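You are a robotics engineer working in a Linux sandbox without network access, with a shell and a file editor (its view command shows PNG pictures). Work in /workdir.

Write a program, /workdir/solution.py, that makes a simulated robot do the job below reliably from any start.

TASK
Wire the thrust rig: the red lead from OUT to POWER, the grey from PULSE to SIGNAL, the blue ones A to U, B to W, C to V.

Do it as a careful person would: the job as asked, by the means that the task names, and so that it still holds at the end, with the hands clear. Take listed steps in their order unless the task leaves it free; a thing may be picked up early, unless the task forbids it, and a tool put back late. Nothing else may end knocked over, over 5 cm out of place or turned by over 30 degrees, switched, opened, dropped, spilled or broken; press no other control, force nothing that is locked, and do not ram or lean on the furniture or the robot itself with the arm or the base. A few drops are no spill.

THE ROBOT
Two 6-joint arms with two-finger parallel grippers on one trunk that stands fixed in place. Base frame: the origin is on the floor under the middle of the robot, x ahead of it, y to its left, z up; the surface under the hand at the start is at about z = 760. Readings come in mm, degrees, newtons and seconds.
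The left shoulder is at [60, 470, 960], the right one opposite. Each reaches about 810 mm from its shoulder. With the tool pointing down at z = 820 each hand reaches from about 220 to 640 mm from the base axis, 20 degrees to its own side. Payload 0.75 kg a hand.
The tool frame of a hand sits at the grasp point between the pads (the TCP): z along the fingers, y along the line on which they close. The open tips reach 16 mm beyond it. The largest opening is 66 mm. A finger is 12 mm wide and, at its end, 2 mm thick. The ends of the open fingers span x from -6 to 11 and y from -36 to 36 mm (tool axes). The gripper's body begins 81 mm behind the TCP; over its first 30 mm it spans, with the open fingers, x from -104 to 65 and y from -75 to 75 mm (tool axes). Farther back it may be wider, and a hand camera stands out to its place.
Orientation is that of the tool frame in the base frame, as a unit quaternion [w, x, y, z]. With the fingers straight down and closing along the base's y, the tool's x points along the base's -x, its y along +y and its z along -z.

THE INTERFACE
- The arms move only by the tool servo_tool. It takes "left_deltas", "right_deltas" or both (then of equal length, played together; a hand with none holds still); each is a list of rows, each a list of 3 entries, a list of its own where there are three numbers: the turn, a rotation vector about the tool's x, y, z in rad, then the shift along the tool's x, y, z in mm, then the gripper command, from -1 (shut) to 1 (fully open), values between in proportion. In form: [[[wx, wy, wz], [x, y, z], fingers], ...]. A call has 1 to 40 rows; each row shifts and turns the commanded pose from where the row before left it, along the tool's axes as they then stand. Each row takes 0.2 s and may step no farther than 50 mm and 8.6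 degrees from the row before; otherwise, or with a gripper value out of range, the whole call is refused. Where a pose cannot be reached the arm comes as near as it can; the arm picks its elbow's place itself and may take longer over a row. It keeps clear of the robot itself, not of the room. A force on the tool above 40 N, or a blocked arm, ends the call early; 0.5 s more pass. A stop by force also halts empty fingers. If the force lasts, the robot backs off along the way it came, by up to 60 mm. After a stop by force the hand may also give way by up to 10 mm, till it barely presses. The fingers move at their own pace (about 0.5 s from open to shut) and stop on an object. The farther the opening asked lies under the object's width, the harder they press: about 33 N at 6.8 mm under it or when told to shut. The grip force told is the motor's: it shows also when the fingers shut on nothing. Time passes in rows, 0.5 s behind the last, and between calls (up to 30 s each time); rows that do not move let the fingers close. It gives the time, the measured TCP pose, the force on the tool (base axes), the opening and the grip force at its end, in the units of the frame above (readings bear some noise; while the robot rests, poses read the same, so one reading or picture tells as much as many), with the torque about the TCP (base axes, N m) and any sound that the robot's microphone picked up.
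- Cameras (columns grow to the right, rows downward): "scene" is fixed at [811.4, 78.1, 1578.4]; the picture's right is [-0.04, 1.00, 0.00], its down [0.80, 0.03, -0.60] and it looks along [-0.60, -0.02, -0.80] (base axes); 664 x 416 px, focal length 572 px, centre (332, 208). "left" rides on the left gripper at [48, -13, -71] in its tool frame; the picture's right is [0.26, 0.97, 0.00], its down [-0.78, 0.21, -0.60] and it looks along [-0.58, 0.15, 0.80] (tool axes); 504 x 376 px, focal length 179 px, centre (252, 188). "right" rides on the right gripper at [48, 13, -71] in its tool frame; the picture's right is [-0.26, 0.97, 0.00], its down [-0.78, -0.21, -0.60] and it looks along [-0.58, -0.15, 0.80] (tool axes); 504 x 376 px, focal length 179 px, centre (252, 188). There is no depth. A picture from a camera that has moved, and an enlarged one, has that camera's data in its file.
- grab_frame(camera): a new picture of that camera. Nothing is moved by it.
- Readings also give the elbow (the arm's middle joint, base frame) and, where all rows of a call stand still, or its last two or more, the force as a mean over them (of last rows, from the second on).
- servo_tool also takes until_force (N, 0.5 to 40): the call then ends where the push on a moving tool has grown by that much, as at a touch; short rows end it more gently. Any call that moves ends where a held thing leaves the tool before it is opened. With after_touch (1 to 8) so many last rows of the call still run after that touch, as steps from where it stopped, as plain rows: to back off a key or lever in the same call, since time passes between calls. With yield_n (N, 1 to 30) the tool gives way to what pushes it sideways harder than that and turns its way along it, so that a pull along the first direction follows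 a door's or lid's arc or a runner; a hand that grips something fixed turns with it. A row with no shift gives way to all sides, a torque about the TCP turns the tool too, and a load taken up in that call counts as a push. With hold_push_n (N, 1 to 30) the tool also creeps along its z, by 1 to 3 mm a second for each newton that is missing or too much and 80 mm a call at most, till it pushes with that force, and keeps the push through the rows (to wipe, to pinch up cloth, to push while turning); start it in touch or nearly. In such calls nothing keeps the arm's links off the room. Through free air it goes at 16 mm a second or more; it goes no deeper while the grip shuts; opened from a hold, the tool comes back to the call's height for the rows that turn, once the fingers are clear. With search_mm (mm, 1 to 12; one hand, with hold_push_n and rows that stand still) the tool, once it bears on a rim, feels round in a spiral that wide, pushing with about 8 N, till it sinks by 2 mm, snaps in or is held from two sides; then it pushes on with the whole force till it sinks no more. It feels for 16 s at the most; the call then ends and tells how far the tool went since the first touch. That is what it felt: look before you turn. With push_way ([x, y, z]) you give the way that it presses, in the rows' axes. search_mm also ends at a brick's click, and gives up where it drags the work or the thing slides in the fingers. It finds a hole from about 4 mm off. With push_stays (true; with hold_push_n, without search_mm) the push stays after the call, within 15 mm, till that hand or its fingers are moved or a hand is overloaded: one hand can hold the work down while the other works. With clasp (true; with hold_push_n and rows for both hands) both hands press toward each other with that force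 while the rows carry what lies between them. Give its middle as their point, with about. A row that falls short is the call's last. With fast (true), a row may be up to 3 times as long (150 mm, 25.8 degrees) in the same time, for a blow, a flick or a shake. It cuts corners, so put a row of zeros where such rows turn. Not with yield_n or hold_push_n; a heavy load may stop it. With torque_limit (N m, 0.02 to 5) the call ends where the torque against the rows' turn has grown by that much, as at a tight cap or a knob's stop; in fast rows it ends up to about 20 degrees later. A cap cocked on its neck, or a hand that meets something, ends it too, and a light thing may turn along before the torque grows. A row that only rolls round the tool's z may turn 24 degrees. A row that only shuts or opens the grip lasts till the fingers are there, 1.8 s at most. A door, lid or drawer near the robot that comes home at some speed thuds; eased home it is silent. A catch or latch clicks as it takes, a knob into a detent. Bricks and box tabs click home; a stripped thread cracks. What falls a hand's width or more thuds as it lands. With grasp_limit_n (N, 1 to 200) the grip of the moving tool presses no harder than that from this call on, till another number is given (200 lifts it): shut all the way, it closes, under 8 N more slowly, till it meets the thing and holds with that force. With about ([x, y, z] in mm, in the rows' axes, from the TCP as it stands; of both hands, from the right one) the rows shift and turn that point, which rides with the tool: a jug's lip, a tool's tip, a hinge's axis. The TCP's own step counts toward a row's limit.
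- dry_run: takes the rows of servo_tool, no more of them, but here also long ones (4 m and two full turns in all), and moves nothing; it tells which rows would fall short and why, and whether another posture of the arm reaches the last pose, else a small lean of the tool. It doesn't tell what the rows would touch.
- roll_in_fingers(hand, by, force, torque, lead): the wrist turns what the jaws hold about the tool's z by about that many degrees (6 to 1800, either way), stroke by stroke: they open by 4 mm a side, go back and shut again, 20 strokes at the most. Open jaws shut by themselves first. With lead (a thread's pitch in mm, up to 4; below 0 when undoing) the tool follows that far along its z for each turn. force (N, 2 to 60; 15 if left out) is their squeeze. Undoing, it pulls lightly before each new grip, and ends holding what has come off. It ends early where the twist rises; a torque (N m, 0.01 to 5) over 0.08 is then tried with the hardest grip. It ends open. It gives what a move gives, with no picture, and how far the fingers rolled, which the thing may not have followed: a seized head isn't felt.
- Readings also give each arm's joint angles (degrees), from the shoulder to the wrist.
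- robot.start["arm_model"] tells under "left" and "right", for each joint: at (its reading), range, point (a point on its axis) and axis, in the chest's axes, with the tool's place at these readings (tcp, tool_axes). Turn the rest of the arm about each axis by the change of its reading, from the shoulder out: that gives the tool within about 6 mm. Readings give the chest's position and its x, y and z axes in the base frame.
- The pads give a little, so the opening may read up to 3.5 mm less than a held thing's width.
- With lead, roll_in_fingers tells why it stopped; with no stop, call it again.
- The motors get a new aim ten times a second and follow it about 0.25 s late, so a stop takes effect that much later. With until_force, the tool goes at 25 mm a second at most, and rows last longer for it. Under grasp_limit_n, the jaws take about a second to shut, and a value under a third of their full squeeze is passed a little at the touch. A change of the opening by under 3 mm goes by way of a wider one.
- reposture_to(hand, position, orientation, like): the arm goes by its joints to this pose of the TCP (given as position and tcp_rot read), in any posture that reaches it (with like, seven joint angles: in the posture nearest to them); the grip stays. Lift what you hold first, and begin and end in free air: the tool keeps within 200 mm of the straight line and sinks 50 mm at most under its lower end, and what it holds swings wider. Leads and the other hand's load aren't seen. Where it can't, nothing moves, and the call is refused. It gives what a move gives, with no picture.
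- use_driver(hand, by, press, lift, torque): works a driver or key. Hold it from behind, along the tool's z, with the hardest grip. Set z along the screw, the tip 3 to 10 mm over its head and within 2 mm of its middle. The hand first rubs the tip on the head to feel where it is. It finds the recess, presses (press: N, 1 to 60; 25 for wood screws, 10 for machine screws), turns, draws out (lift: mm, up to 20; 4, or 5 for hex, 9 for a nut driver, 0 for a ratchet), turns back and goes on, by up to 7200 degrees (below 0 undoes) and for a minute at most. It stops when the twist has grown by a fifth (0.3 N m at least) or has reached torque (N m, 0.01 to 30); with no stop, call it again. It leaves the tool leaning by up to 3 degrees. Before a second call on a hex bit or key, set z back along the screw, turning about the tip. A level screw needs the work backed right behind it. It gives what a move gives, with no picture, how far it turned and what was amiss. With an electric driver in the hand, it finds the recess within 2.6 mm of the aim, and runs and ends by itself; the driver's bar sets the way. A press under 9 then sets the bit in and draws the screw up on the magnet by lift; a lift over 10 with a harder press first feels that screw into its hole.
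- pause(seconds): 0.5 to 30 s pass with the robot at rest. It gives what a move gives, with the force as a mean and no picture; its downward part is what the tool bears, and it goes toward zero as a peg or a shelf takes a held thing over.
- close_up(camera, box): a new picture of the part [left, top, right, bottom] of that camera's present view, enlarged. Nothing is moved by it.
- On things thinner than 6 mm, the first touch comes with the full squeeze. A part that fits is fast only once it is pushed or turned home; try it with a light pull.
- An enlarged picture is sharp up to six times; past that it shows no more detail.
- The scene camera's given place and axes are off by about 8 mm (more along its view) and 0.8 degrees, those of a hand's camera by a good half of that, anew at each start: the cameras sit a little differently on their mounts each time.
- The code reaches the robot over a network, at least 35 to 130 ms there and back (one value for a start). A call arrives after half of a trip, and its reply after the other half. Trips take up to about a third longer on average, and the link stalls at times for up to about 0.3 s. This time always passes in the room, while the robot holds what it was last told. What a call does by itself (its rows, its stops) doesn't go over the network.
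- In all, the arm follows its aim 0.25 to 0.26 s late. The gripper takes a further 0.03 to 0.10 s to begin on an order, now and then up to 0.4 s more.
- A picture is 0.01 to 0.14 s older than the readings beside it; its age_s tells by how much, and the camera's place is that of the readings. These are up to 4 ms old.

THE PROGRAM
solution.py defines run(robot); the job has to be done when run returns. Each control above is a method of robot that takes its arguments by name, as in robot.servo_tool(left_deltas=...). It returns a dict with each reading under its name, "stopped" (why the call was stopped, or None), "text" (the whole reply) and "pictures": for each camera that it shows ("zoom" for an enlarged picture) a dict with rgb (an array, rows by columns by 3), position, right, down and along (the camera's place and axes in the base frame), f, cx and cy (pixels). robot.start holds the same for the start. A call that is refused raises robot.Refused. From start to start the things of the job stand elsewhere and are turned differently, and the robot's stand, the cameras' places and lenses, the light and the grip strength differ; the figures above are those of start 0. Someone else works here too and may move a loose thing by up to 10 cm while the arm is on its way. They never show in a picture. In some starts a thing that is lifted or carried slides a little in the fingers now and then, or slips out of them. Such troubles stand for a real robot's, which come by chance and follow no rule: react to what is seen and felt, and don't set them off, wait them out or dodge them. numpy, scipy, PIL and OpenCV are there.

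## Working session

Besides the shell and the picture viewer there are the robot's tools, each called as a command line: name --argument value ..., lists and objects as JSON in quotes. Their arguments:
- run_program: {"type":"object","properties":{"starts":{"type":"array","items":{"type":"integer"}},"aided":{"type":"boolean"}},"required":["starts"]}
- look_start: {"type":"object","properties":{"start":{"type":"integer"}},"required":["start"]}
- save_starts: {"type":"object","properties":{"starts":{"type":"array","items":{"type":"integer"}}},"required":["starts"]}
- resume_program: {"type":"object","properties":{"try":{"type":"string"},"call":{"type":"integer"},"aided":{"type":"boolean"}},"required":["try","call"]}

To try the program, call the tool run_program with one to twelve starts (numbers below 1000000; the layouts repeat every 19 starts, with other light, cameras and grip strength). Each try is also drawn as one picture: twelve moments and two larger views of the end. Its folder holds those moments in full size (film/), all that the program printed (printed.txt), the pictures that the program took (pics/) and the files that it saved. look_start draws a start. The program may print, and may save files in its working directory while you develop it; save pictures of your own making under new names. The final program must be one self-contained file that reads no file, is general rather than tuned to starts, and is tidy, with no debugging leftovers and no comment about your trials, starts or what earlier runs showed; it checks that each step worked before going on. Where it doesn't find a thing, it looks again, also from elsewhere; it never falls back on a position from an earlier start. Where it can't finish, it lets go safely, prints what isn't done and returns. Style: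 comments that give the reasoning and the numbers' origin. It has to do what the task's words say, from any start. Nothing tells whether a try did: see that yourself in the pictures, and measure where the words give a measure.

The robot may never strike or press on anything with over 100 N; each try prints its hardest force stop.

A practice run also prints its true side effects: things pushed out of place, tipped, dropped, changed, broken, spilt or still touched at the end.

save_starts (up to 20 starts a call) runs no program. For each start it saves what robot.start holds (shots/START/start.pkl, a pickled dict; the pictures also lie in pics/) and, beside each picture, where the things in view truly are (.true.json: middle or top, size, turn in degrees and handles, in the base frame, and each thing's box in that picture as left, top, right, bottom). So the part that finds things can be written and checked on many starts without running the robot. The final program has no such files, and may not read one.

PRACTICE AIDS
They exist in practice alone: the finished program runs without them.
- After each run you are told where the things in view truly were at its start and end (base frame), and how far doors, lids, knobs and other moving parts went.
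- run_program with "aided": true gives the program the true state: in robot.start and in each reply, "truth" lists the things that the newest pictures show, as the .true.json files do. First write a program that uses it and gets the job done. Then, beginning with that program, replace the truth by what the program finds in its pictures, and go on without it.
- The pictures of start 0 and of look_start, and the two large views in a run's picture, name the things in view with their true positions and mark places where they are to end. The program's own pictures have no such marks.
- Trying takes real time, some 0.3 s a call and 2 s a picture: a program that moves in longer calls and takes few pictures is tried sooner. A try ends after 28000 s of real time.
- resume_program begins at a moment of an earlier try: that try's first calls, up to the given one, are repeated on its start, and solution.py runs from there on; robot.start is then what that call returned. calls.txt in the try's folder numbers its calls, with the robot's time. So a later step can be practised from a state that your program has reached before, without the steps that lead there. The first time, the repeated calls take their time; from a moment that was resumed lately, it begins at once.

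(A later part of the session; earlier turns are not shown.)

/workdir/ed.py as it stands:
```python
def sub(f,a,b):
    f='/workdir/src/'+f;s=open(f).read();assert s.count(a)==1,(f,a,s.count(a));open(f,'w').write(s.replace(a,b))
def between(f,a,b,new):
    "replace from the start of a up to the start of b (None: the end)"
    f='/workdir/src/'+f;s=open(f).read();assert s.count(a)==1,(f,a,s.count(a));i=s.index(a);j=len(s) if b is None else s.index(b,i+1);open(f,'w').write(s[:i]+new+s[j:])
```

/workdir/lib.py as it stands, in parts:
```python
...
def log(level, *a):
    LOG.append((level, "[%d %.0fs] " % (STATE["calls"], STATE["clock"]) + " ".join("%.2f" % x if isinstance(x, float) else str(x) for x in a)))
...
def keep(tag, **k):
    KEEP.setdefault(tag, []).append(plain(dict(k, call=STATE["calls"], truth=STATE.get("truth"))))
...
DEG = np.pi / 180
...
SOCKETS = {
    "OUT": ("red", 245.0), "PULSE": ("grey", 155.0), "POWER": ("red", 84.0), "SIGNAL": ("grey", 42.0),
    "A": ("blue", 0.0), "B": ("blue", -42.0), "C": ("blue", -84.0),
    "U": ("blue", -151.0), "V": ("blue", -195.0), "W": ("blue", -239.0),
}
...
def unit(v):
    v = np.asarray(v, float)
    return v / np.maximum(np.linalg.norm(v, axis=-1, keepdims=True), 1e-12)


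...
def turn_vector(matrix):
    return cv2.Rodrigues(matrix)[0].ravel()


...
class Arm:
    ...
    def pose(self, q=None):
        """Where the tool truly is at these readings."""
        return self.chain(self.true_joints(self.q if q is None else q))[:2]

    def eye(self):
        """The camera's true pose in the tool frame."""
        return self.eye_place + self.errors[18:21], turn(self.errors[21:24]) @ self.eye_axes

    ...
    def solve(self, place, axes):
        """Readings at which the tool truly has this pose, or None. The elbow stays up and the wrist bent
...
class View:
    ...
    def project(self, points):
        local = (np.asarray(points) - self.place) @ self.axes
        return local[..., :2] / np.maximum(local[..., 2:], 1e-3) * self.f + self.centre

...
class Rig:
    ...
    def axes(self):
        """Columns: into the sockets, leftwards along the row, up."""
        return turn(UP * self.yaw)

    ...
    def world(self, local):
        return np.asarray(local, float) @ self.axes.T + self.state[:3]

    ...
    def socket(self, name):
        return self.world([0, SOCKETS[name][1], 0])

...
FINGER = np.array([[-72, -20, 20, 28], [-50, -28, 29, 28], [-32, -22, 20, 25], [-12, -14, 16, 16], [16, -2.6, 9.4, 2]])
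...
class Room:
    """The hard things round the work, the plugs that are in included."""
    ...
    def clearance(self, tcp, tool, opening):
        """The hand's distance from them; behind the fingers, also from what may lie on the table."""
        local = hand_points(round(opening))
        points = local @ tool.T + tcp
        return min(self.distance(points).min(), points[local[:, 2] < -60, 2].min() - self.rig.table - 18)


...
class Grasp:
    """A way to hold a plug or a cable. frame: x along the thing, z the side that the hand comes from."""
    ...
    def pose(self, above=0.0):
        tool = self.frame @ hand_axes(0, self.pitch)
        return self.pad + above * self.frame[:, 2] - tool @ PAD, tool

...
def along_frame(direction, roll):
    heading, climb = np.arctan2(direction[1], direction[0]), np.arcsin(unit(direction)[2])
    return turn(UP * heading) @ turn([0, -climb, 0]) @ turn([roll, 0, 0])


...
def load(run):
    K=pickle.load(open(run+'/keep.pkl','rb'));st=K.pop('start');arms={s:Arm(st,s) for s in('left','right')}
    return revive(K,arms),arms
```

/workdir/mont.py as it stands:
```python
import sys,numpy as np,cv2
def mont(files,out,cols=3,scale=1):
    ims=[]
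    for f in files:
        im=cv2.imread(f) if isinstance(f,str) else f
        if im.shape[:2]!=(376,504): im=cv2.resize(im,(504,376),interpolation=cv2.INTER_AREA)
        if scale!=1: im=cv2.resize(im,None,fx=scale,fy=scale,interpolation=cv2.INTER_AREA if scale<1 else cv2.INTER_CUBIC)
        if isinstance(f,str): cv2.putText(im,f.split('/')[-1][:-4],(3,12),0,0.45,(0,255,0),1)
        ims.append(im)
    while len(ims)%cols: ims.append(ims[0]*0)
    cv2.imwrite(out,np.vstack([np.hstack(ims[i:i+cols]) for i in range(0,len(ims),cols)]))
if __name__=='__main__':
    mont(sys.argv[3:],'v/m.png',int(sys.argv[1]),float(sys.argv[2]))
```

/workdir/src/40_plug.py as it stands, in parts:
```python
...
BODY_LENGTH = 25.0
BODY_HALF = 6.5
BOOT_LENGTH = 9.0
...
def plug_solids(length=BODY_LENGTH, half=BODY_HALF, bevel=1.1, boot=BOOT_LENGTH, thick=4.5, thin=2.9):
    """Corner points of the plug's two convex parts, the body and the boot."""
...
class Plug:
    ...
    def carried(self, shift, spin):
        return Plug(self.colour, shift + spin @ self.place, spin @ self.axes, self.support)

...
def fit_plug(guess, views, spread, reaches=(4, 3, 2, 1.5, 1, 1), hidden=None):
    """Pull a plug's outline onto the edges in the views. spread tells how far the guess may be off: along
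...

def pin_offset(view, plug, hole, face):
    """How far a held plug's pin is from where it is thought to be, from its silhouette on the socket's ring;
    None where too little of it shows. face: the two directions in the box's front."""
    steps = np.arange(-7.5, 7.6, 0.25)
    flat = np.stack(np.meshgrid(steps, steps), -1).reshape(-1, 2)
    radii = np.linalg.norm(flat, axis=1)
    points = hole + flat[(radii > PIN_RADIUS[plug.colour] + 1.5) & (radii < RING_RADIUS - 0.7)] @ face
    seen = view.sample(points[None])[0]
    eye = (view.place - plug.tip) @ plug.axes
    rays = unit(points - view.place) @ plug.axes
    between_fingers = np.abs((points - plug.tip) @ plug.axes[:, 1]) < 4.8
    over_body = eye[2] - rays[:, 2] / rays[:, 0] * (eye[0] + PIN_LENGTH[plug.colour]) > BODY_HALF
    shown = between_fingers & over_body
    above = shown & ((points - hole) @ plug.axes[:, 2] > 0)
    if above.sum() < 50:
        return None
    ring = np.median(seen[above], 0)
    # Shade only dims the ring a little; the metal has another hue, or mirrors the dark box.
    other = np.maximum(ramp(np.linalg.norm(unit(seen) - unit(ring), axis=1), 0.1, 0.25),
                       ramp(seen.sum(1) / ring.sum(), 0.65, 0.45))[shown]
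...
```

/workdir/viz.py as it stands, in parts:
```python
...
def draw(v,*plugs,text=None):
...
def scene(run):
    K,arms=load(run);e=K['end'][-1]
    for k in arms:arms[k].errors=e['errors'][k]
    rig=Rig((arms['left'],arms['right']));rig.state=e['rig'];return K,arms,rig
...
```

View /workdir/v/m.png

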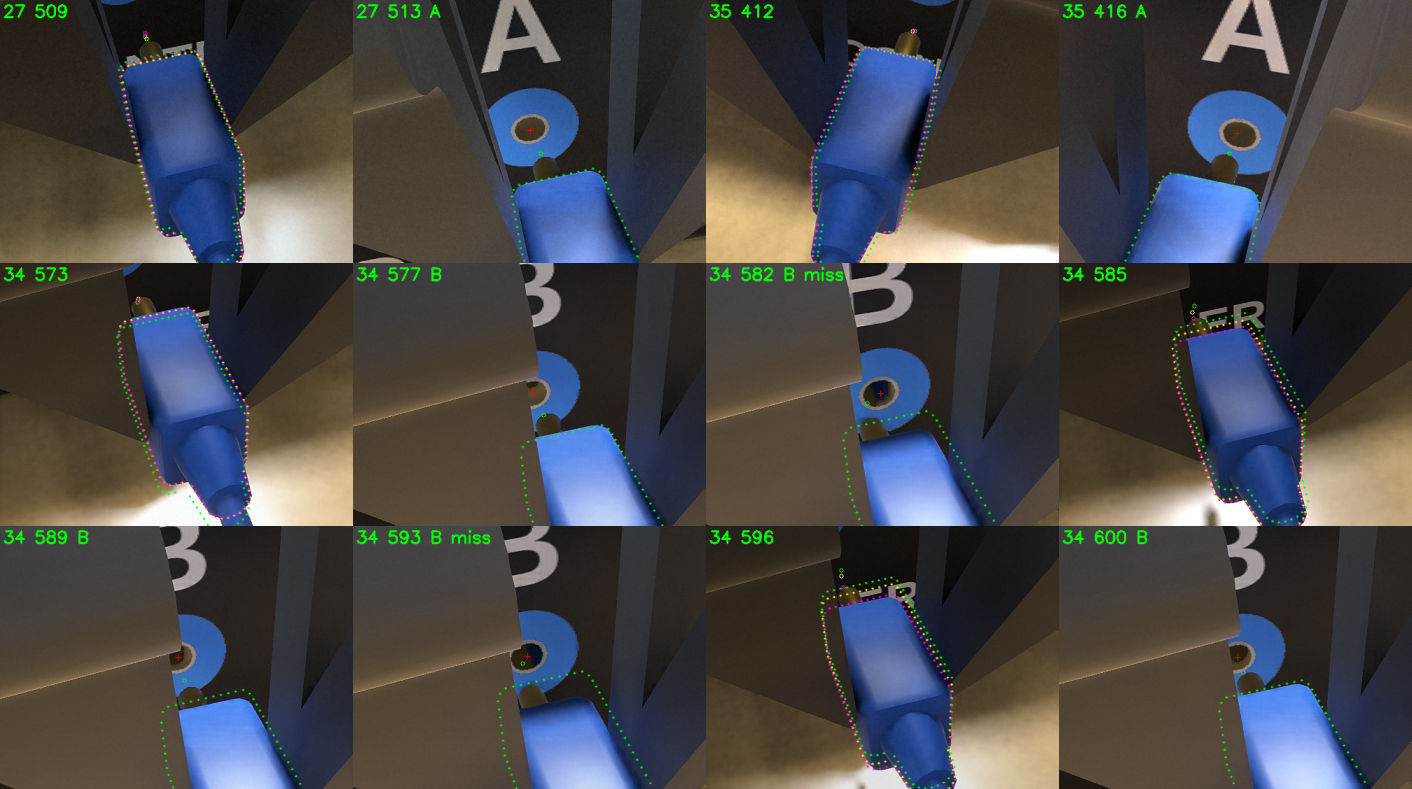

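```bash
cd /workdir && sh() { awk -F'[][ ]' -v a=$2 -v b=$3 '$3>=a && $3<=b' runs/017_start$1/log.txt | grep -E "PLUG|advance|REPLY" | sed -E 's/the force on the tool passed its limit at 40 N \(the readings are from after the stop\); the commanded pose is now the measured one/F/g; s/  +/ /g' | cut -c3-260; echo; }; sh 27 498 522 | tail -6; sh 35 401 425 | tail -6;  sh 33 664 688 | tail -6; sh 33 866 890 | tail -6; sh 32 416 440 | tail -6; sh 30 640 650; sh 28 650 660; sh 35 858 866; grep -v -E "MISS|TROUBLE" /tmp/ins.txt | awk '{print $3,$5}' | sort | uniq -c | tr '\n' ';'
```

```text
[515 697s] advance [-1.2 0. 0. ] 0.00 -> [-1.45 0.29 -0.57] [-0.82 1.09 1.64] [-10.7 -13.2 2. ] snap
[516 699s] advance [4. 0. 0.] 0.00 -> [2.85 0.07 0.53] [-0.44 0.92 1.14] [-16.2 -21.1 3.3] snap
[517 701s] advance [10.5 0. 0. ] 0 -> [6.92 0.02 0.43] [-0.1 0.88 0.21] [-16. -20.5 4.6] 
[518 703s] REPLY stopped in row 10 (right hand): F {'stopped in row 10 (right hand)': 'F'}
[520 706s] REPLY stopped in row 4 (right hand): F {'stopped in row 4 (right hand)': 'F'}

[418 532s] advance [-1.2 0. 0. ] 0.00 -> [-1.7 0.37 -0.12] [ 0.96 0.8 -0.86] [-10.3 10.9 2.5] snap
[419 534s] advance [4. 0. 0.] 0.00 -> [ 3.04 -0.53 -0.22] [ 0.64 0.64 -0.48] [-6.3 6.6 3. ] snap
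[420 536s] advance [10.5 0. 0. ] 0 -> [ 6.47 -1.04 -0.4 ] [0.42 0.71 0.02] [-23.9 24.6 3.8] 
[421 538s] REPLY stopped in row 10 (left hand): F {'stopped in row 10 (left hand)': 'F'}
[423 541s] REPLY stopped in row 4 (left hand): F {'stopped in row 4 (left hand)': 'F'}

[681 830s] advance [-1.2 0. 0. ] 0.00 -> [-1.3 0.31 -0.5 ] [-0.46 0.43 -0.08] [ 8.5 9.2 -5.2] snap
[682 831s] advance [4. 0. 0.] 0.00 -> [ 2.91 0.08 -0.28] [-0.2 0.09 -0.43] [-19.1 -19.9 2. ] snap
[683 833s] advance [10.5 0. 0. ] 0 -> [ 6.78 -0.04 -0.38] [ 0.23 0.2 -1.12] [-20.8 -19.6 3. ] 
[684 836s] REPLY stopped in row 10 (right hand): F {'stopped in row 10 (right hand)': 'F'}
[686 838s] REPLY stopped in row 4 (right hand): F {'stopped in row 4 (right hand)': 'F'}

[882 1061s] advance [-3. 0. 0.] 0.00 -> [-3.32 0.33 -0.48] [-1.12 0.78 0.84] [-19. -21.1 1.2] snapthud, thud
[883 1062s] advance [-1.2 0. 0. ] 0.00 -> [-1.32 -0.75 -0.46] [-1.17 0.75 0.9 ] [-18.7 -20.7 0.6] snapthud, thud
[884 1064s] advance [4. 0. 0.] 0.00 -> [ 3.37 -0.12 -0.28] [-0.93 0.52 0.54] [-20.6 -22.6 1.6] snapthud, thud
[885 1066s] advance [10.5 0. 0. ] 0 -> [ 7. 0.08 -0.42] [-1.01 0.54 0.02] [-25. -25.4 3.1] thud, thud
[886 1068s] REPLY stopped in row 8 (right hand): F {'stopped in row 8 (right hand)': 'F'}

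[433 577s] advance [-1.2 0. 0. ] 0.00 -> [-1.3 0.49 -0.45] [ 0.78 0.54 -1.15] [-11.6 22.9 2.2] snap
[434 579s] advance [4. 0. 0.] 0.00 -> [ 2.19 -0.02 -1.44] [ 0.71 0.31 -0.74] [-12.6 25.3 2.6] snap
[435 580s] advance [12.5 0. 0. ] 0 -> [ 6.98 -0.49 -1.29] [0.23 0.46 0.22] [-19.4 30.4 3.9] 
[436 583s] REPLY stopped in row 11 (left hand): F {'stopped in row 11 (left hand)': 'F'}
[438 586s] REPLY stopped in row 4 (left hand): F {'stopped in row 4 (left hand)': 'F'}

[641 852s] advance [-3. 0. 0.] 0.00 -> [-3.78 -0.7 -0.34] [-1.27 1. 0.97] [-15.8 -19.6 0.3] snap
[642 853s] advance [-1.2 0. 0. ] 0.00 -> [-2.39 -1.23 -0.51] [-1.22 0.96 0.75] [-7.8 -9.1 2.4] snap
[643 855s] advance [4. 0. 0.] 0.00 -> [1.67 0.7 0.29] [-0.81 0.76 0.2 ] [-7.9 -7.9 4.5] snap
[644 857s] advance [7. 0. 0.] 0.00 -> [4.72 0.95 0.35] [-0.63 0.62 -0.21] [-20. -21.8 4.1] snap
[645 859s] advance [10.5 0. 0. ] 0 -> [5.78 1.11 0.21] [-0.66 0.86 -0.68] [-24.1 -26.3 5.2] 
[646 862s] REPLY stopped in row 11 (right hand): F {'stopped in row 11 (right hand)': 'F'}
[648 864s] REPLY stopped in row 4 (right hand): F {'stopped in row 4 (right hand)': 'F'}

[653 816s] advance [-8.5 0. 0. ] 0.00 -> [-7.88 1.01 -0.2 ] [-1.15 1.12 1.61] [-8.6 -8.1 2.3] snap
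[654 817s] advance [-5 0 0] 0.00 -> [-2.94 2.09 -0.6 ] [-0.7 0.8 1.3] [-19.6 -18.4 0.3] snap
[656 819s] advance [-3. -0.2 -0.2] 0.00 -> [-7.67 -3.09 -6.61] [-1.7 1.82 1.28] [18.9 18. -0.7] snap
[657 821s] advance [-1.2 -0.2 -0.2] 0.00 -> [-3.9 1.35 -1.06] [-0.86 1.27 0.96] [-24.8 -22.6 1.8] snap
[658 823s] REPLY stopped in row 8 (right hand): F {'stopped in row 8 (right hand)': 'F'}

[859 1052s] advance [-3. 0. 0.2] 0.00 -> [-3.44 -0.92 0.01] [-0.72 0.87 0.99] [-12.7 -11. 3. ] snap
[860 1054s] advance [-1.2 0. 0.2] 0.00 -> [-0.86 0.53 -0.21] [-0.54 0.67 0.91] [-14.1 -10.9 1.5] snap
[861 1056s] advance [4. 0. 0.2] 0.00 -> [2.1 0.14 0.43] [-0.62 0.73 0.57] [-9.7 -7.9 6.1] snap
[862 1057s] advance [10.5 0. 0.2] 0 -> [ 4.74 0.46 -0.12] [-0.77 1.06 0.01] [-18.8 -11.3 9. ] 
[863 1060s] REPLY stopped in row 9 (right hand): F {'stopped in row 9 (right hand)': 'F'}

      3 A 12;      1 A 17;      1 A 21;      5 A 7;      6 B 12;      2 B 17;      2 B 7;      3 C 12;      3 C 17;      2 C 7;      2 OUT 12;      8 OUT 7;      3 POWER 12;      7 POWER 7;      5 PULSE 12;      1 PULSE 17;      4 PULSE 7;      4 SIGNAL 12;      2 SIGNAL 17;      4 SIGNAL 7;      6 U 12;      1 U 17;      3 U 7;      5 V 12;      2 V 7;      3 W 12;      3 W 17;      5 W 7;
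```

```bash
cd /workdir && cat > /tmp/f.py <<'EOF'
import sys,re;sys.path.insert(0,'/workdir')
from viz import *
rows=[]
for d in sorted(glob.glob('runs/017*')):
    K=pickle.load(open(d+'/keep.pkl','rb'))
    adv={};stops=[]
    for l in open(d+'/log.txt'):
        if ' advance ' in l:
            g=re.findall(r'\[([^\]]*)\]',l);adv[int(g[0].split()[0])]=[np.array(s.split(),float) for s in g[1:5]]
        if 'REPLY' in l and '40 N' in l:stops.append(int(l.split()[1][1:]))
    for n in K['near']:
        if 'miss' in n['name']:continue
        c=n['call'];F=[np.linalg.norm(adv[k][3]) for k in range(c-2,c+3) if k in adv]
        G=[np.linalg.norm(adv[k][3]) for k in range(c+3,c+9) if k in adv and adv[k][0][0]>0]
        rows.append((n['v']['q'][2]/DEG,n['name'],n['v']['side'][0],d[-2:],round(n['v']['q'][4]/DEG),round(max(F)),round(max(G+[0])),'STOP' if any(c<s<c+9 for s in stops) else ''))
    print(d[-2:],{k:np.round(v[18:21],1) for k,v in K['end'][-1]['errors'].items()})
rows.sort()
for lo in range(40,130,10):
    R=[r for r in rows if lo<=r[0]<lo+10]
    if R:print(lo,len(R),'free max',max(r[5] for r in R),'mean',np.mean([r[5] for r in R]).round(),'push max',max(r[6] for r in R),'stops',[(round(r[0]),)+r[1:5] for r in R if r[7]],set(r[1] for r in R))
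EOF
python3 /tmp/f.py
```

```text
27 {'left': array([1.6, 1.3, 2.8]), 'right': array([ 2.2, -2.3, -2.2])}
28 {'left': array([ 5.3, -3.2,  5.1]), 'right': array([ 2.3,  2.4, -2.2])}
29 {'left': array([ 4.1, -4. , -2. ]), 'right': array([0.5, 3.9, 8.7])}
30 {'left': array([ 4.7, -2.1, -1.7]), 'right': array([-1.1,  3.9,  0.9])}
31 {'left': array([ 0.5, -3.4, -5.4]), 'right': array([0.1, 0.4, 0. ])}
32 {'left': array([5.2, 3.3, 1.7]), 'right': array([-1.5,  1.6,  6. ])}
33 {'left': array([-6.1, -1.6,  4.1]), 'right': array([ 2.4, -3.8, -2.6])}
34 {'left': array([-4. ,  5.1,  4.9]), 'right': array([ 0.5,  6.3, -1.6])}
35 {'left': array([-0.7,  1.5,  4.1]), 'right': array([-4. ,  1.2,  0.9])}
36 {'left': array([ 0.5, -4. ,  1.1]), 'right': array([-4.7, -3.1,  4.3])}
40 5 free max 34 mean 31.0 push max 37 stops [(40, 'B', 'r', '28', 84)] {'B'}
50 24 free max 31 mean 26.0 push max 38 stops [(51, 'A', 'r', '27', 68), (52, 'C', 'r', '30', 64), (53, 'B', 'r', '33', 64), (54, 'A', 'l', '35', 71), (56, 'A', 'r', '33', 52), (58, 'SIGNAL', 'l', '32', 62), (59, 'A', 'r', '33', 49)] {'SIGNAL', 'POWER', 'B', 'C', 'A'}
60 16 free max 26 mean 22.0 push max 39 stops [(61, 'SIGNAL', 'l', '32', 59)] {'B', 'C', 'SIGNAL', 'A'}
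70 13 free max 21 mean 19.0 push max 33 stops [] {'SIGNAL', 'POWER', 'PULSE', 'C', 'U', 'A'}
80 21 free max 18 mean 17.0 push max 37 stops [(82, 'V', 'r', '35', 59)] {'POWER', 'SIGNAL', 'PULSE', 'B', 'C', 'V', 'A'}
90 40 free max 18 mean 16.0 push max 34 stops [] {'SIGNAL', 'POWER', 'OUT', 'B', 'PULSE', 'C', 'W', 'V', 'U', 'A'}
100 16 free max 16 mean 14.0 push max 29 stops [] {'OUT', 'B', 'PULSE', 'C', 'W', 'V'}
110 11 free max 14 mean 13.0 push max 29 stops [] {'OUT', 'PULSE', 'W', 'U'}
120 10 free max 13 mean 12.0 push max 32 stops [] {'OUT', 'W', 'V'}
```

```bash
cd /workdir && cat > /tmp/f.py <<'EOF'
import sys,re;sys.path.insert(0,'/workdir')
from viz import *
import collections
pos=collections.Counter()
K,arms,rig=scene('runs/017_start27')
for a in arms.values():a.errors=a.errors*0
print(rig.state)
import json
for d in sorted(glob.glob('shots/*/'))[:40]:
    for f in glob.glob(d+'pics/*scene*.true.json')+glob.glob(d+'*scene*.true.json'):
        T=json.load(open(f));T=T if isinstance(T,list) else T.get('things',T)
        for t in T:
            if 'sponge' in str(t.get('name','')):pos[tuple(np.round(t['middle'][:2])-[150,-15])]+=1
print(pos)
room=Room(rig)
order=['OUT','POWER','SIGNAL','PULSE','U','A','W','B','V','C']
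base=rig.state.copy()
for dx,dy in((0,0),(50,0),(50,50),(0,100),(-50,-100),(0,-50),(50,-50)):
    rig.state=base.copy();rig.state[:2]+=[dx,dy];print(rig.state[:2])
    for name,sides in(('POWER','l'),('SIGNAL','lr'),('A','lr'),('B','lr'),('C','r')):
        room.filled=set(order[:order.index(name)]);o=[]
        for s in sides:
            arm=arms['left' if s=='l' else 'right']
            for pitch in(20,29):
                r=[]
                for roll in (0,14,28,35,42,49):
                    g=Grasp(rig.world([-10,SOCKETS[name][1],0]),along_frame(rig.axes[:,0],-arm.sign*roll*DEG),pitch*DEG,20,0)
                    q=arm.solve(*g.pose());c=room.clearance(*g.pose(),20)
                    r.append('--' if q is None else '%d%s'%(q[2]/DEG,'' if c>0 else 'x'))
                o.append('%s%d: %s'%(s,pitch,' '.join(r)))
        print('  ',name,' | '.join(o))
EOF
python3 /tmp/f.py
```

```text
[469.56  -9.71 793.62   0.  ]Traceback (most recent call last):
  File "/tmp/f.py", line 13, in <module>
    if 'sponge' in str(t.get('name','')):pos[tuple(np.round(t['middle'][:2])-[150,-15])]+=1
                                                            ~^^^^^^^^^^
KeyError: 'middle'
```

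```bash
cd /workdir && sed -i "s/if 'sponge' in str(t.get('name','')):/if 'sponge' in str(t.get('name','')) and 'middle' in t:/" /tmp/f.py && python3 /tmp/f.py; for d in runs/0{11,12,13,14,15,17}_*; do grep -m1 calibrated $d/log.txt 2>/dev/null | sed -E 's/.*calibrated \[ *([0-9.]+) +(-?[0-9.]+).*/\1 \2/' | awk -v s=${d##*start} '{printf "%d:(%d,%d)\n", s%19, int(($1+5)/10)*10, int(($2+505)/10)*10-500}'; done | sort -n | uniq | tr '\n' ' '
```

```text
[469.56  -9.71 793.62   0.  ]
Counter()
[469.56  -9.71]
   POWER l20: 74 86 96 -- 103 -- | l29: 81 92 -- -- -- --
   SIGNAL l20: 61 76 88 -- -- -- | l29: 69 82 -- -- -- -- | r20: -- 55 71 77 -- 86 | r29: 42 63 77 -- -- --
   A l20: 42 64 78 83x -- 91x | l29: 53 70 82 -- -- -- | r20: 52 70 83 87 -- -- | r29: 61 76 87 -- -- --
   B l20: -- 47 65 72x -- -- | l29: -- 55 71 -- -- -- | r20: 68 81 92 -- 99 -- | r29: 75 87 -- -- -- --
   C r20: 79 91 100 -- 106 -- | r29: 86 96 -- -- -- --
[519.56  -9.71]
   POWER l20: 61 75 85 89 92 95 | l29: 70 82 -- -- -- --
   SIGNAL l20: 44 63 76 81x 85x 88x | l29: 56 71 82 -- -- -- | r20: -- 36 58 65 70 74 | r29: -- 48 65 71 -- --
   A l20: -- 48 65 71x 76x 79x | l29: 34 57 71 -- -- -- | r20: -- 56 70 76 80 83 | r29: 46 64 77 -- -- --
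   B l20: -- -- 50 58x 64x 69x | l29: -- 37 58 65x -- -- | r20: 53 69 80 85 88 91x | r29: 63 76 -- -- -- --
   C r20: 67 79 89 92 95 97x | r29: 75 86 -- -- -- --
[519.56  40.29]
   POWER l20: 75 85 94 97 100 101 | l29: 82 92 -- -- -- --
   SIGNAL l20: 63 76 86 90x 93x 96x | l29: 72 83 -- -- -- -- | r20: -- -- 34 46 54 60 | r29: -- -- 45 54 -- --
   A l20: 48 66 78 82x 86x 89x | l29: 59 73 84 -- -- -- | r20: -- -- 55 62 68 72 | r29: -- 44 62 68 -- --
   B l20: -- 51 67 73x 77x 81x | l29: 40 60 74 -- -- -- | r20: -- 53 68 74 78 82x | r29: 42 62 75 -- -- --
   C r20: 50 67 79 83 87 90x | r29: 60 74 -- -- -- --
[469.56  90.29]
   POWER l20: 97 105 112 114 117 -- | l29: 103 111 -- -- -- --
   SIGNAL l20: 88 98 -- 109x 112x -- | l29: 95 104 -- -- -- -- | r20: -- -- -- 40 50 57 | r29: -- -- -- 47 55 --
   A l20: 78 90 99 -- 106x -- | l29: 85 95 -- -- -- -- | r20: -- -- 51 60 66 -- | r29: -- 33 57 65 -- --
   B l20: 66 80 91 -- 99x -- | l29: 74 86 -- -- -- -- | r20: -- 48 67 73 -- -- | r29: -- 56 72 -- -- --
   C r20: 45 65 79 84 -- 91x | r29: 55 71 83 -- -- --
[ 419.56 -109.71]
   POWER l20: 50 70 83 -- -- -- | l29: 58 75 87 -- -- --
   SIGNAL l20: -- 54 71 78x -- -- | l29: 35 60 75 -- -- -- | r20: 83 95 -- -- -- -- | r29: 88 99 -- -- -- --
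   A l20: -- -- 56 64x -- -- | l29: -- 38 60 68x -- -- | r20: 93 103 -- -- -- -- | r29: 98 108 -- -- -- --
   B l20: -- -- -- 46x 56x -- | l29: -- -- 39 51x 59x -- | r20: 102 111 -- 122 -- -- | r29: 107 116 -- -- -- --
   C r20: 110 118 -- 127 -- -- | r29: 115 -- -- -- -- --
[469.56 -59.71]
   POWER l20: 58 74 86 -- -- -- | l29: 66 80 -- -- -- --
   SIGNAL l20: 37 61 75 81x -- 89x | l29: 49 67 80 -- -- -- | r20: 56 72 84 -- -- -- | r29: 64 78 -- -- -- --
   A l20: -- 42 63 70x -- -- | l29: -- 51 68 74x -- -- | r20: 70 83 93 -- 101 -- | r29: 77 89 -- -- -- --
   B l20: -- -- 45 55x 62x -- | l29: -- -- 52 60x -- -- | r20: 81 92 101 -- 107 -- | r29: 88 98 -- -- -- --
   C r20: 91 100 -- 111 113 -- | r29: 97 106 -- -- -- --
[519.56 -59.71]
   POWER l20: 40 61 74 79 83 86 | l29: 53 69 80 -- -- --
   SIGNAL l20: -- 44 62 69x 74x 77x | l29: -- 54 69 -- -- -- | r20: 36 59 72 78 82 85 | r29: 50 67 79 -- -- --
   A l20: -- -- 47 55x 62x 67x | l29: -- -- 55 62x -- -- | r20: 56 71 82 86 90 92 | r29: 65 78 -- -- -- --
   B l20: -- -- -- -- 46x 53x | l29: -- -- -- 45x 53x -- | r20: 69 81 90 94 96 99x | r29: 77 88 -- -- -- --
   C r20: 79 89 97 100 102 104x | r29: 87 96 -- -- -- --
0:(420,40) 0:(430,50) 1:(480,-10) 2:(470,-20) 3:(470,-10) 4:(520,-70) 5:(520,30) 6:(470,30) 6:(470,40) 7:(470,-10) 8:(470,-10) 9:(470,-10) 10:(410,40) 11:(470,90) 12:(430,-110) 13:(410,-60) 13:(410,-70) 14:(520,-10) 15:(420,-50) 16:(470,30) 16:(470,40) 17:(460,-10) 18:(470,-10) 
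```

```bash
cd /workdir; cat > /tmp/f.py <<'EOF'
import sys,re;sys.path.insert(0,'/workdir')
from viz import *
# cache of all near/held views
out=[]
for d in sorted(glob.glob('runs/017*')):
    K=pickle.load(open(d+'/keep.pkl','rb'))
    pickle.dump({k:K[k] for k in('start','near','held','hover')}|{'end':K['end'][-1:]},open('/tmp/keep.pkl','wb'))
    os.makedirs('runs/n'+d[5:],exist_ok=True);os.rename('/tmp/keep.pkl','runs/n'+d[5:]+'/keep.pkl') if 0 else os.system('mv /tmp/keep.pkl runs/n%s/'%d[5:])
EOF
python3 /tmp/f.py; cat > /tmp/g.py <<'EOF'
import sys,re;sys.path.insert(0,'/workdir')
from viz import *
ims=[]
for s,side in((34,'right'),(35,'right'),(30,'right'),(28,'right'),(29,'right'),(27,'right'),(31,'left'),(33,'left'),(36,'left'),(29,'left'),(34,'left'),(36,'right')):
    K,arms,rig=scene('runs/n017_start%d'%s)
    h=[h for h in K['near'] if h['v'].arm.side==side and 'miss' not in h['name']][-1];v=h['v']
    im=draw(v,h['g']);sg=np.sign(v.arm.eye()[0][1])
    for k in (sg,):
        P=np.column_stack([FINGER[:,2],np.full(5,k*v.width/2),FINGER[:,0]])
        px=v.project(P@v.tool.T+v.tcp);cv2.polylines(im,[px[1:].astype(np.int32)],False,(0,0,255),1)
        for u in px[1:]:cv2.circle(im,tuple(u.astype(int)),4,(0,0,255),-1)
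    im=np.ascontiguousarray(im[::-1,::-1]);cv2.putText(im,'%d %s'%(s,v.arm.eye()[0].round()),(4,24),0,.8,(0,255,0),2);ims.append(im)
mont(ims,'v/m.png',4,.75)
EOF
python3 /tmp/g.py
```

```text
(no output)
```

View /workdir/v/m.png

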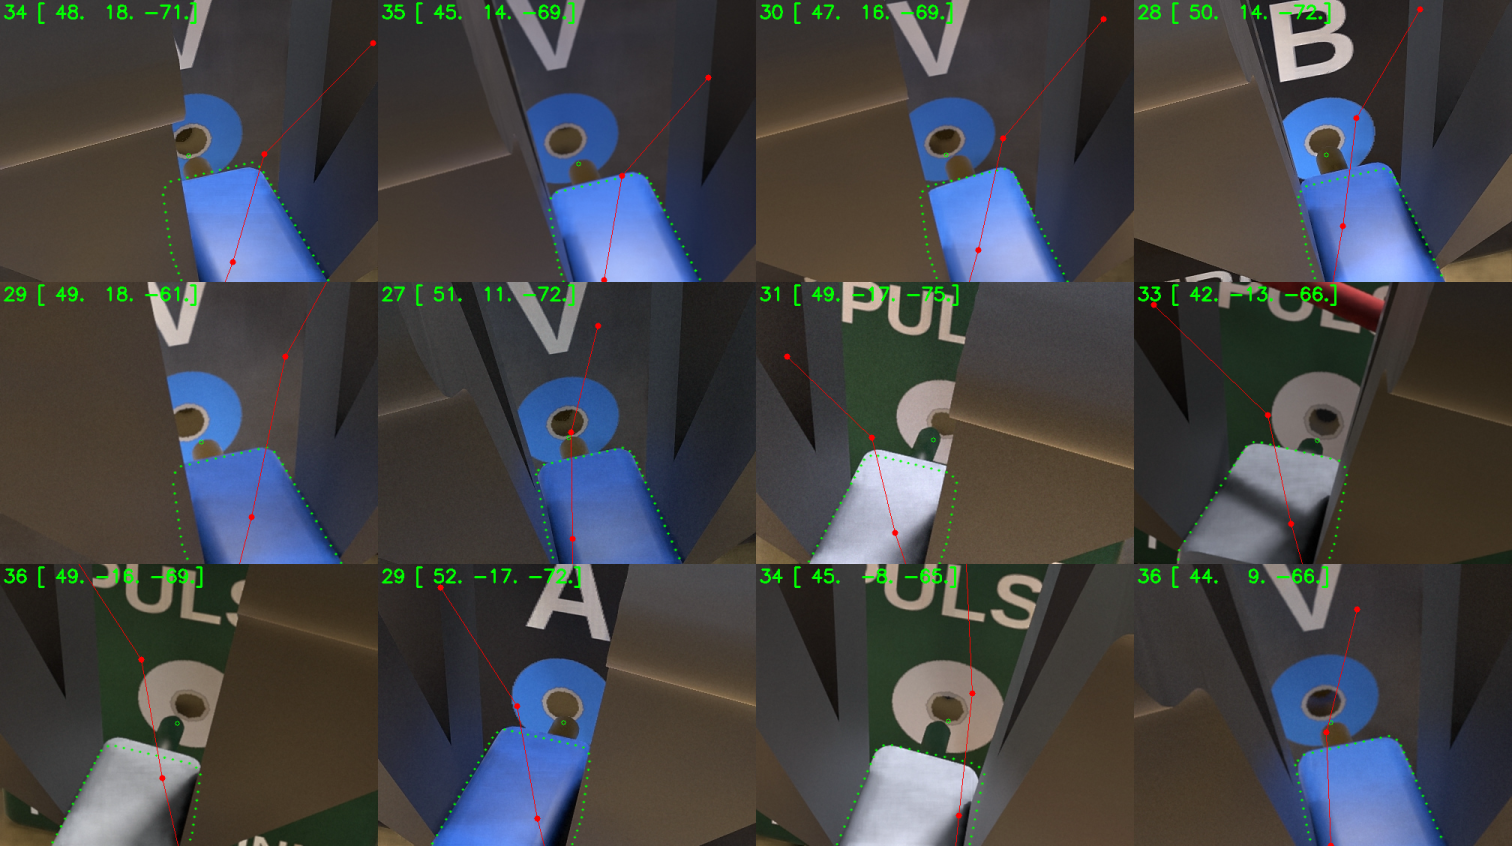

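```bash
cd /workdir && cat > /tmp/e.py <<'EOF'
import sys;sys.path.insert(0,'/workdir')
from ed import *
sub('40_plug.py','def pin_offset(view, plug, hole, face):','''def outside_gap(view, points):
    """Which points near a held plug a finger may hide. The camera sits to one side and looks through the
    gap, which widens from the pads to about 21 mm at 35 mm behind the TCP."""
    eye, local = (view.place - view.tcp) @ view.tool, (points - view.tcp) @ view.tool
    passing = eye[1] + (local[:, 1] - eye[1]) * (-35 - eye[2]) / (local[:, 2] - eye[2])
    return (np.sign(eye[1]) * passing > 10.5) | (np.sign(eye[1]) * local[:, 1] > 5)


def fit_held(view, guess):
    """Where a plug now sits in the fingers. It can only tip or slide between the pads, and a fit that allows
    much of that has to be borne out clearly better than one that allows little."""
    fits = [fit_plug(guess, [view], spread, reaches, outside_gap) for spread, reaches in (
        ([0.5, 0.7, 0.5, 0.5, 4, 0.5], (2.5, 2, 1.5, 1, 1)), ([3, 0.7, 1.5, 0.5, 12, 0.7], (6, 5, 4, 3, 2, 1.5, 1, 1)))]
    return fits[fits[1].support > fits[0].support + 0.08]


def pin_offset(view, plug, hole, face):''')
sub('40_plug.py','''    between_fingers = np.abs((points - plug.tip) @ plug.axes[:, 1]) < 4.8
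''','''    between_fingers = (np.abs((points - plug.tip) @ plug.axes[:, 1]) < 5.5) & ~outside_gap(view, points)
''')
EOF
python3 /tmp/e.py; python3 build.py dbg; cat > nf.py <<'EOF'
"""nf.py runs : refit in near views"""
import sys,re
from viz import *
R={};bad=[]
for d in sys.argv[1:]:
    K,arms,rig=scene(d)
    for h in K['near']:
        if 'miss' in h['name']:continue
        v=h['v'];g=h['g'];f=fit_held(v,g);hole=rig.socket(h['name'])
        o0=pin_offset(v,g,hole,rig.axes[:,1:].T);o=pin_offset(v,f,hole,rig.axes[:,1:].T)
        r=np.r_[(f.tip-g.tip)@g.axes,turn_vector(g.axes.T@f.axes)[1]/DEG,f.support,[np.nan]*2 if o0 is None else (o0@g.axes)[1:],[np.nan]*2 if o is None else (o@f.axes)[1:]]
        R.setdefault((g.colour,v.arm.side),[]).append(r)
        if o is not None and np.abs(o).max()>1.1 or f.support<0.7:
            im=np.ascontiguousarray(draw(v,g,f,None if o is None else f.carried(o,np.eye(3)))[::-1,::-1]);cv2.putText(im,'%s %d %s %.2f'%(d[-2:],h['call'],r[-2:].round(1),f.support),(4,24),0,.8,(0,255,0),2);bad.append(im)
for k,r in R.items():
    r=np.array(r);print(k,len(r),'none',np.isnan(r[:,5]).sum(),np.isnan(r[:,7]).sum(),'\n med',np.nanmedian(r,0),'\n std',np.nanstd(r,0))
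print(len(bad));mont(bad[::max(1,len(bad)//12)][:12],'v/m.png',4,.75)
EOF
python3 nf.py runs/n017*
```

```text
('red', 'left') 20 none 7 9 
 med [ 0.11 -0.17  0.44 -0.86  0.77  0.15  0.2   0.3  -0.4 ] 
 std [0.37 0.12 0.9  1.66 0.06 0.85 0.82 0.69 1.3 ]
('grey', 'left') 31 none 5 1 
 med [ 0.18 -0.25  0.82 -1.55  0.8   0.3  -0.4   0.45 -0.9 ] 
 std [0.19 0.1  1.15 1.86 0.04 0.28 0.81 0.31 0.51]
('blue', 'right') 100 none 52 51 
 med [ 0.05  0.25  0.29 -0.59  0.64 -0.15 -0.4  -0.3  -0.8 ] 
 std [0.78 0.25 2.04 3.7  0.1  0.45 1.08 0.27 1.04]
('blue', 'left') 5 none 1 1 
 med [ 0.15 -0.28  0.33 -0.23  0.69  0.15 -0.5   0.37 -0.7 ] 
 std [0.11 0.08 0.23 0.54 0.1  0.42 0.55 0.34 0.61]
('red', 'right') 1 none 1 1 
 med [ 0.31  0.26  0.86 -1.17  0.83   nan   nan   nan   nan] 
 std [ 0.  0.  0.  0.  0. nan nan nan nan]
96/workdir/nf.py:16: RuntimeWarning: All-NaN slice encountered
  r=np.array(r);print(k,len(r),'none',np.isnan(r[:,5]).sum(),np.isnan(r[:,7]).sum(),'\n med',np.nanmedian(r,0),'\n std',np.nanstd(r,0))
numpy/lib/_nanfunctions_impl.py:2015: RuntimeWarning: Degrees of freedom <= 0 for slice.
  var = nanvar(a, axis=axis, dtype=dtype, out=out, ddof=ddof,
```

View /workdir/v/m.png

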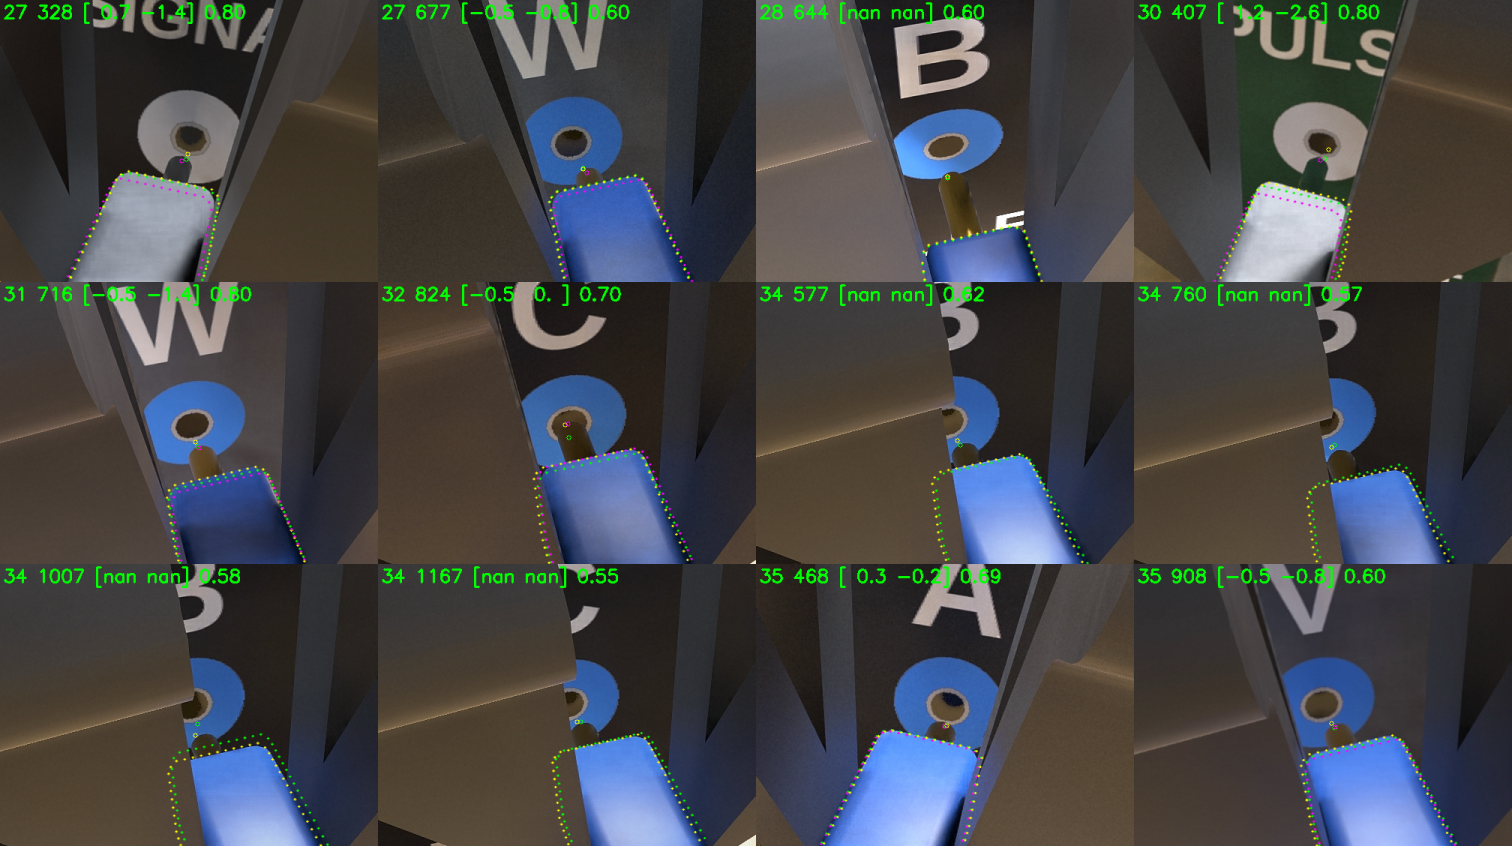

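```bash
cd /workdir && cat > /tmp/e.py <<'EOF'
import sys;sys.path.insert(0,'/workdir')
from ed import *
between('40_plug.py','def plug_solids','    around = np.arange(12)','''def plug_solids(length=BODY_LENGTH, half=BODY_HALF, rounding=1.3, boot=BOOT_LENGTH, thick=4.5, thin=2.9):
    """Corner points of the plug's two convex parts, the body and the boot."""
    signs = np.array(list(itertools.product((-1, 1), repeat=3)))
    body = [signs * (np.array([length / 2, half, half]) - rounding * (1 - way)) for way in unit(signs[1:] + 1)]
''')
EOF
python3 /tmp/e.py; python3 build.py dbg; cat > hf.py <<'EOF'
"""hf.py runs : held fits against the truth given by successful insertions"""
import sys,re
from viz import *
R={};ims=[]
for d in sys.argv[1:]:
    K,arms,rig=scene(d);adv={};seated=[]
    for l in open(d.replace('/n0','/0')+'/log.txt'):
        if ' advance ' in l:
            g=re.findall(r'\[([^\]]*)\]',l);adv[int(g[0].split()[0])]=[np.array(s.split(),float) for s in g[1:5]]
        if '] pin ' in l:adv[-int(l.split()[1][1:])]=np.zeros(3) if 'None' in l else np.array(re.findall(r'\[([^\]]*)\]',l)[1].split(),float)
        if 'SEATED' in l:seated.append(int(l.split()[1][1:]))
    for c in seated:
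        n=[h for h in K['near'] if h['call']<c][-1];h=[h for h in K['held'] if h['call']<c][-1]
        T=lambda p,v:p.carried(-v.tool.T@v.tcp,v.tool.T)
        g=T(n['g'],n['v'])
        deep=[a[1] for k,a in adv.items() if n['call']<k<=c and a[1][0]>4]
        true=adv[-n['call']][1:]-np.mean(deep,0)[1:]   # tip relative to g
        fh=fit_held(h['v'],h['g']);f=T(fh,h['v']);e=((f.tip-g.tip)@g.axes)[1:]
        o=pin_offset(n['v'],f.carried(n['v'].tcp,n['v'].tool),rig.socket(n['name']),rig.axes[:,1:].T)
        p=[np.nan]*2 if o is None else e+(o@rig.axes)[1:]-true
        g0=((T(h['g'],h['v']).tip-g.tip)@g.axes)[1:]
        R.setdefault((g.colour,n['v'].arm.side),[]).append(np.r_[g0-true,-true,e-true,p,fh.support,adv[c][1][0]+((f.tip-g.tip)@g.axes)[0]])
        if np.abs(e-true).max()>1.6:
            im=np.ascontiguousarray(draw(h['v'],h['g'],fh)[::-1,::-1]);cv2.putText(im,'%s %d %s %.2f'%(d[-2:],h['call'],(e-true).round(1),fh.support),(4,24),0,.8,(0,255,0),2);ims.append(im)
print('guess | old fit | new fit | pin | support depth')
for k,r in R.items():
    r=np.array(r)
    if len(r)>3:print(k,len(r),'none',np.isnan(r[:,7]).sum(),'\n med',np.nanmedian(r,0),'\n std',np.nanstd(r,0))
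print(len(ims));mont(ims[:12],'v/m.png',4,.75)
EOF
python3 hf.py runs/n017*
```

```text
guess | old fit | new fit | pin | support depth
('red', 'left') 19 none 8 
 med [-0.22  0.02 -0.15  0.06 -0.33  0.27 -0.09  0.07  0.93 10.18] 
 std [0.63 1.12 0.41 0.97 0.42 0.54 0.51 0.54 0.03 0.75]
('grey', 'left') 20 none 0 
 med [-0.47 -0.81 -0.38 -0.41 -0.55  0.79 -0.28 -0.09  0.95 14.06] 
 std [0.44 1.62 0.52 1.07 0.5  0.57 0.47 0.59 0.04 1.  ]
('blue', 'right') 52 none 16 
 med [ 0.36  0.16  0.26  0.01  0.37  0.31  0.14 -0.15  0.9  12.07] 
 std [0.57 0.98 0.44 0.69 0.51 0.62 0.43 0.54 0.07 0.91]
('blue', 'left') 4 none 1 
 med [-0.49  0.83 -0.45 -0.22 -0.52  0.41 -0.04  0.28  0.89 11.97] 
 std [0.55 3.03 0.76 0.38 0.69 0.24 0.53 0.5  0.04 0.8 ]
4
```

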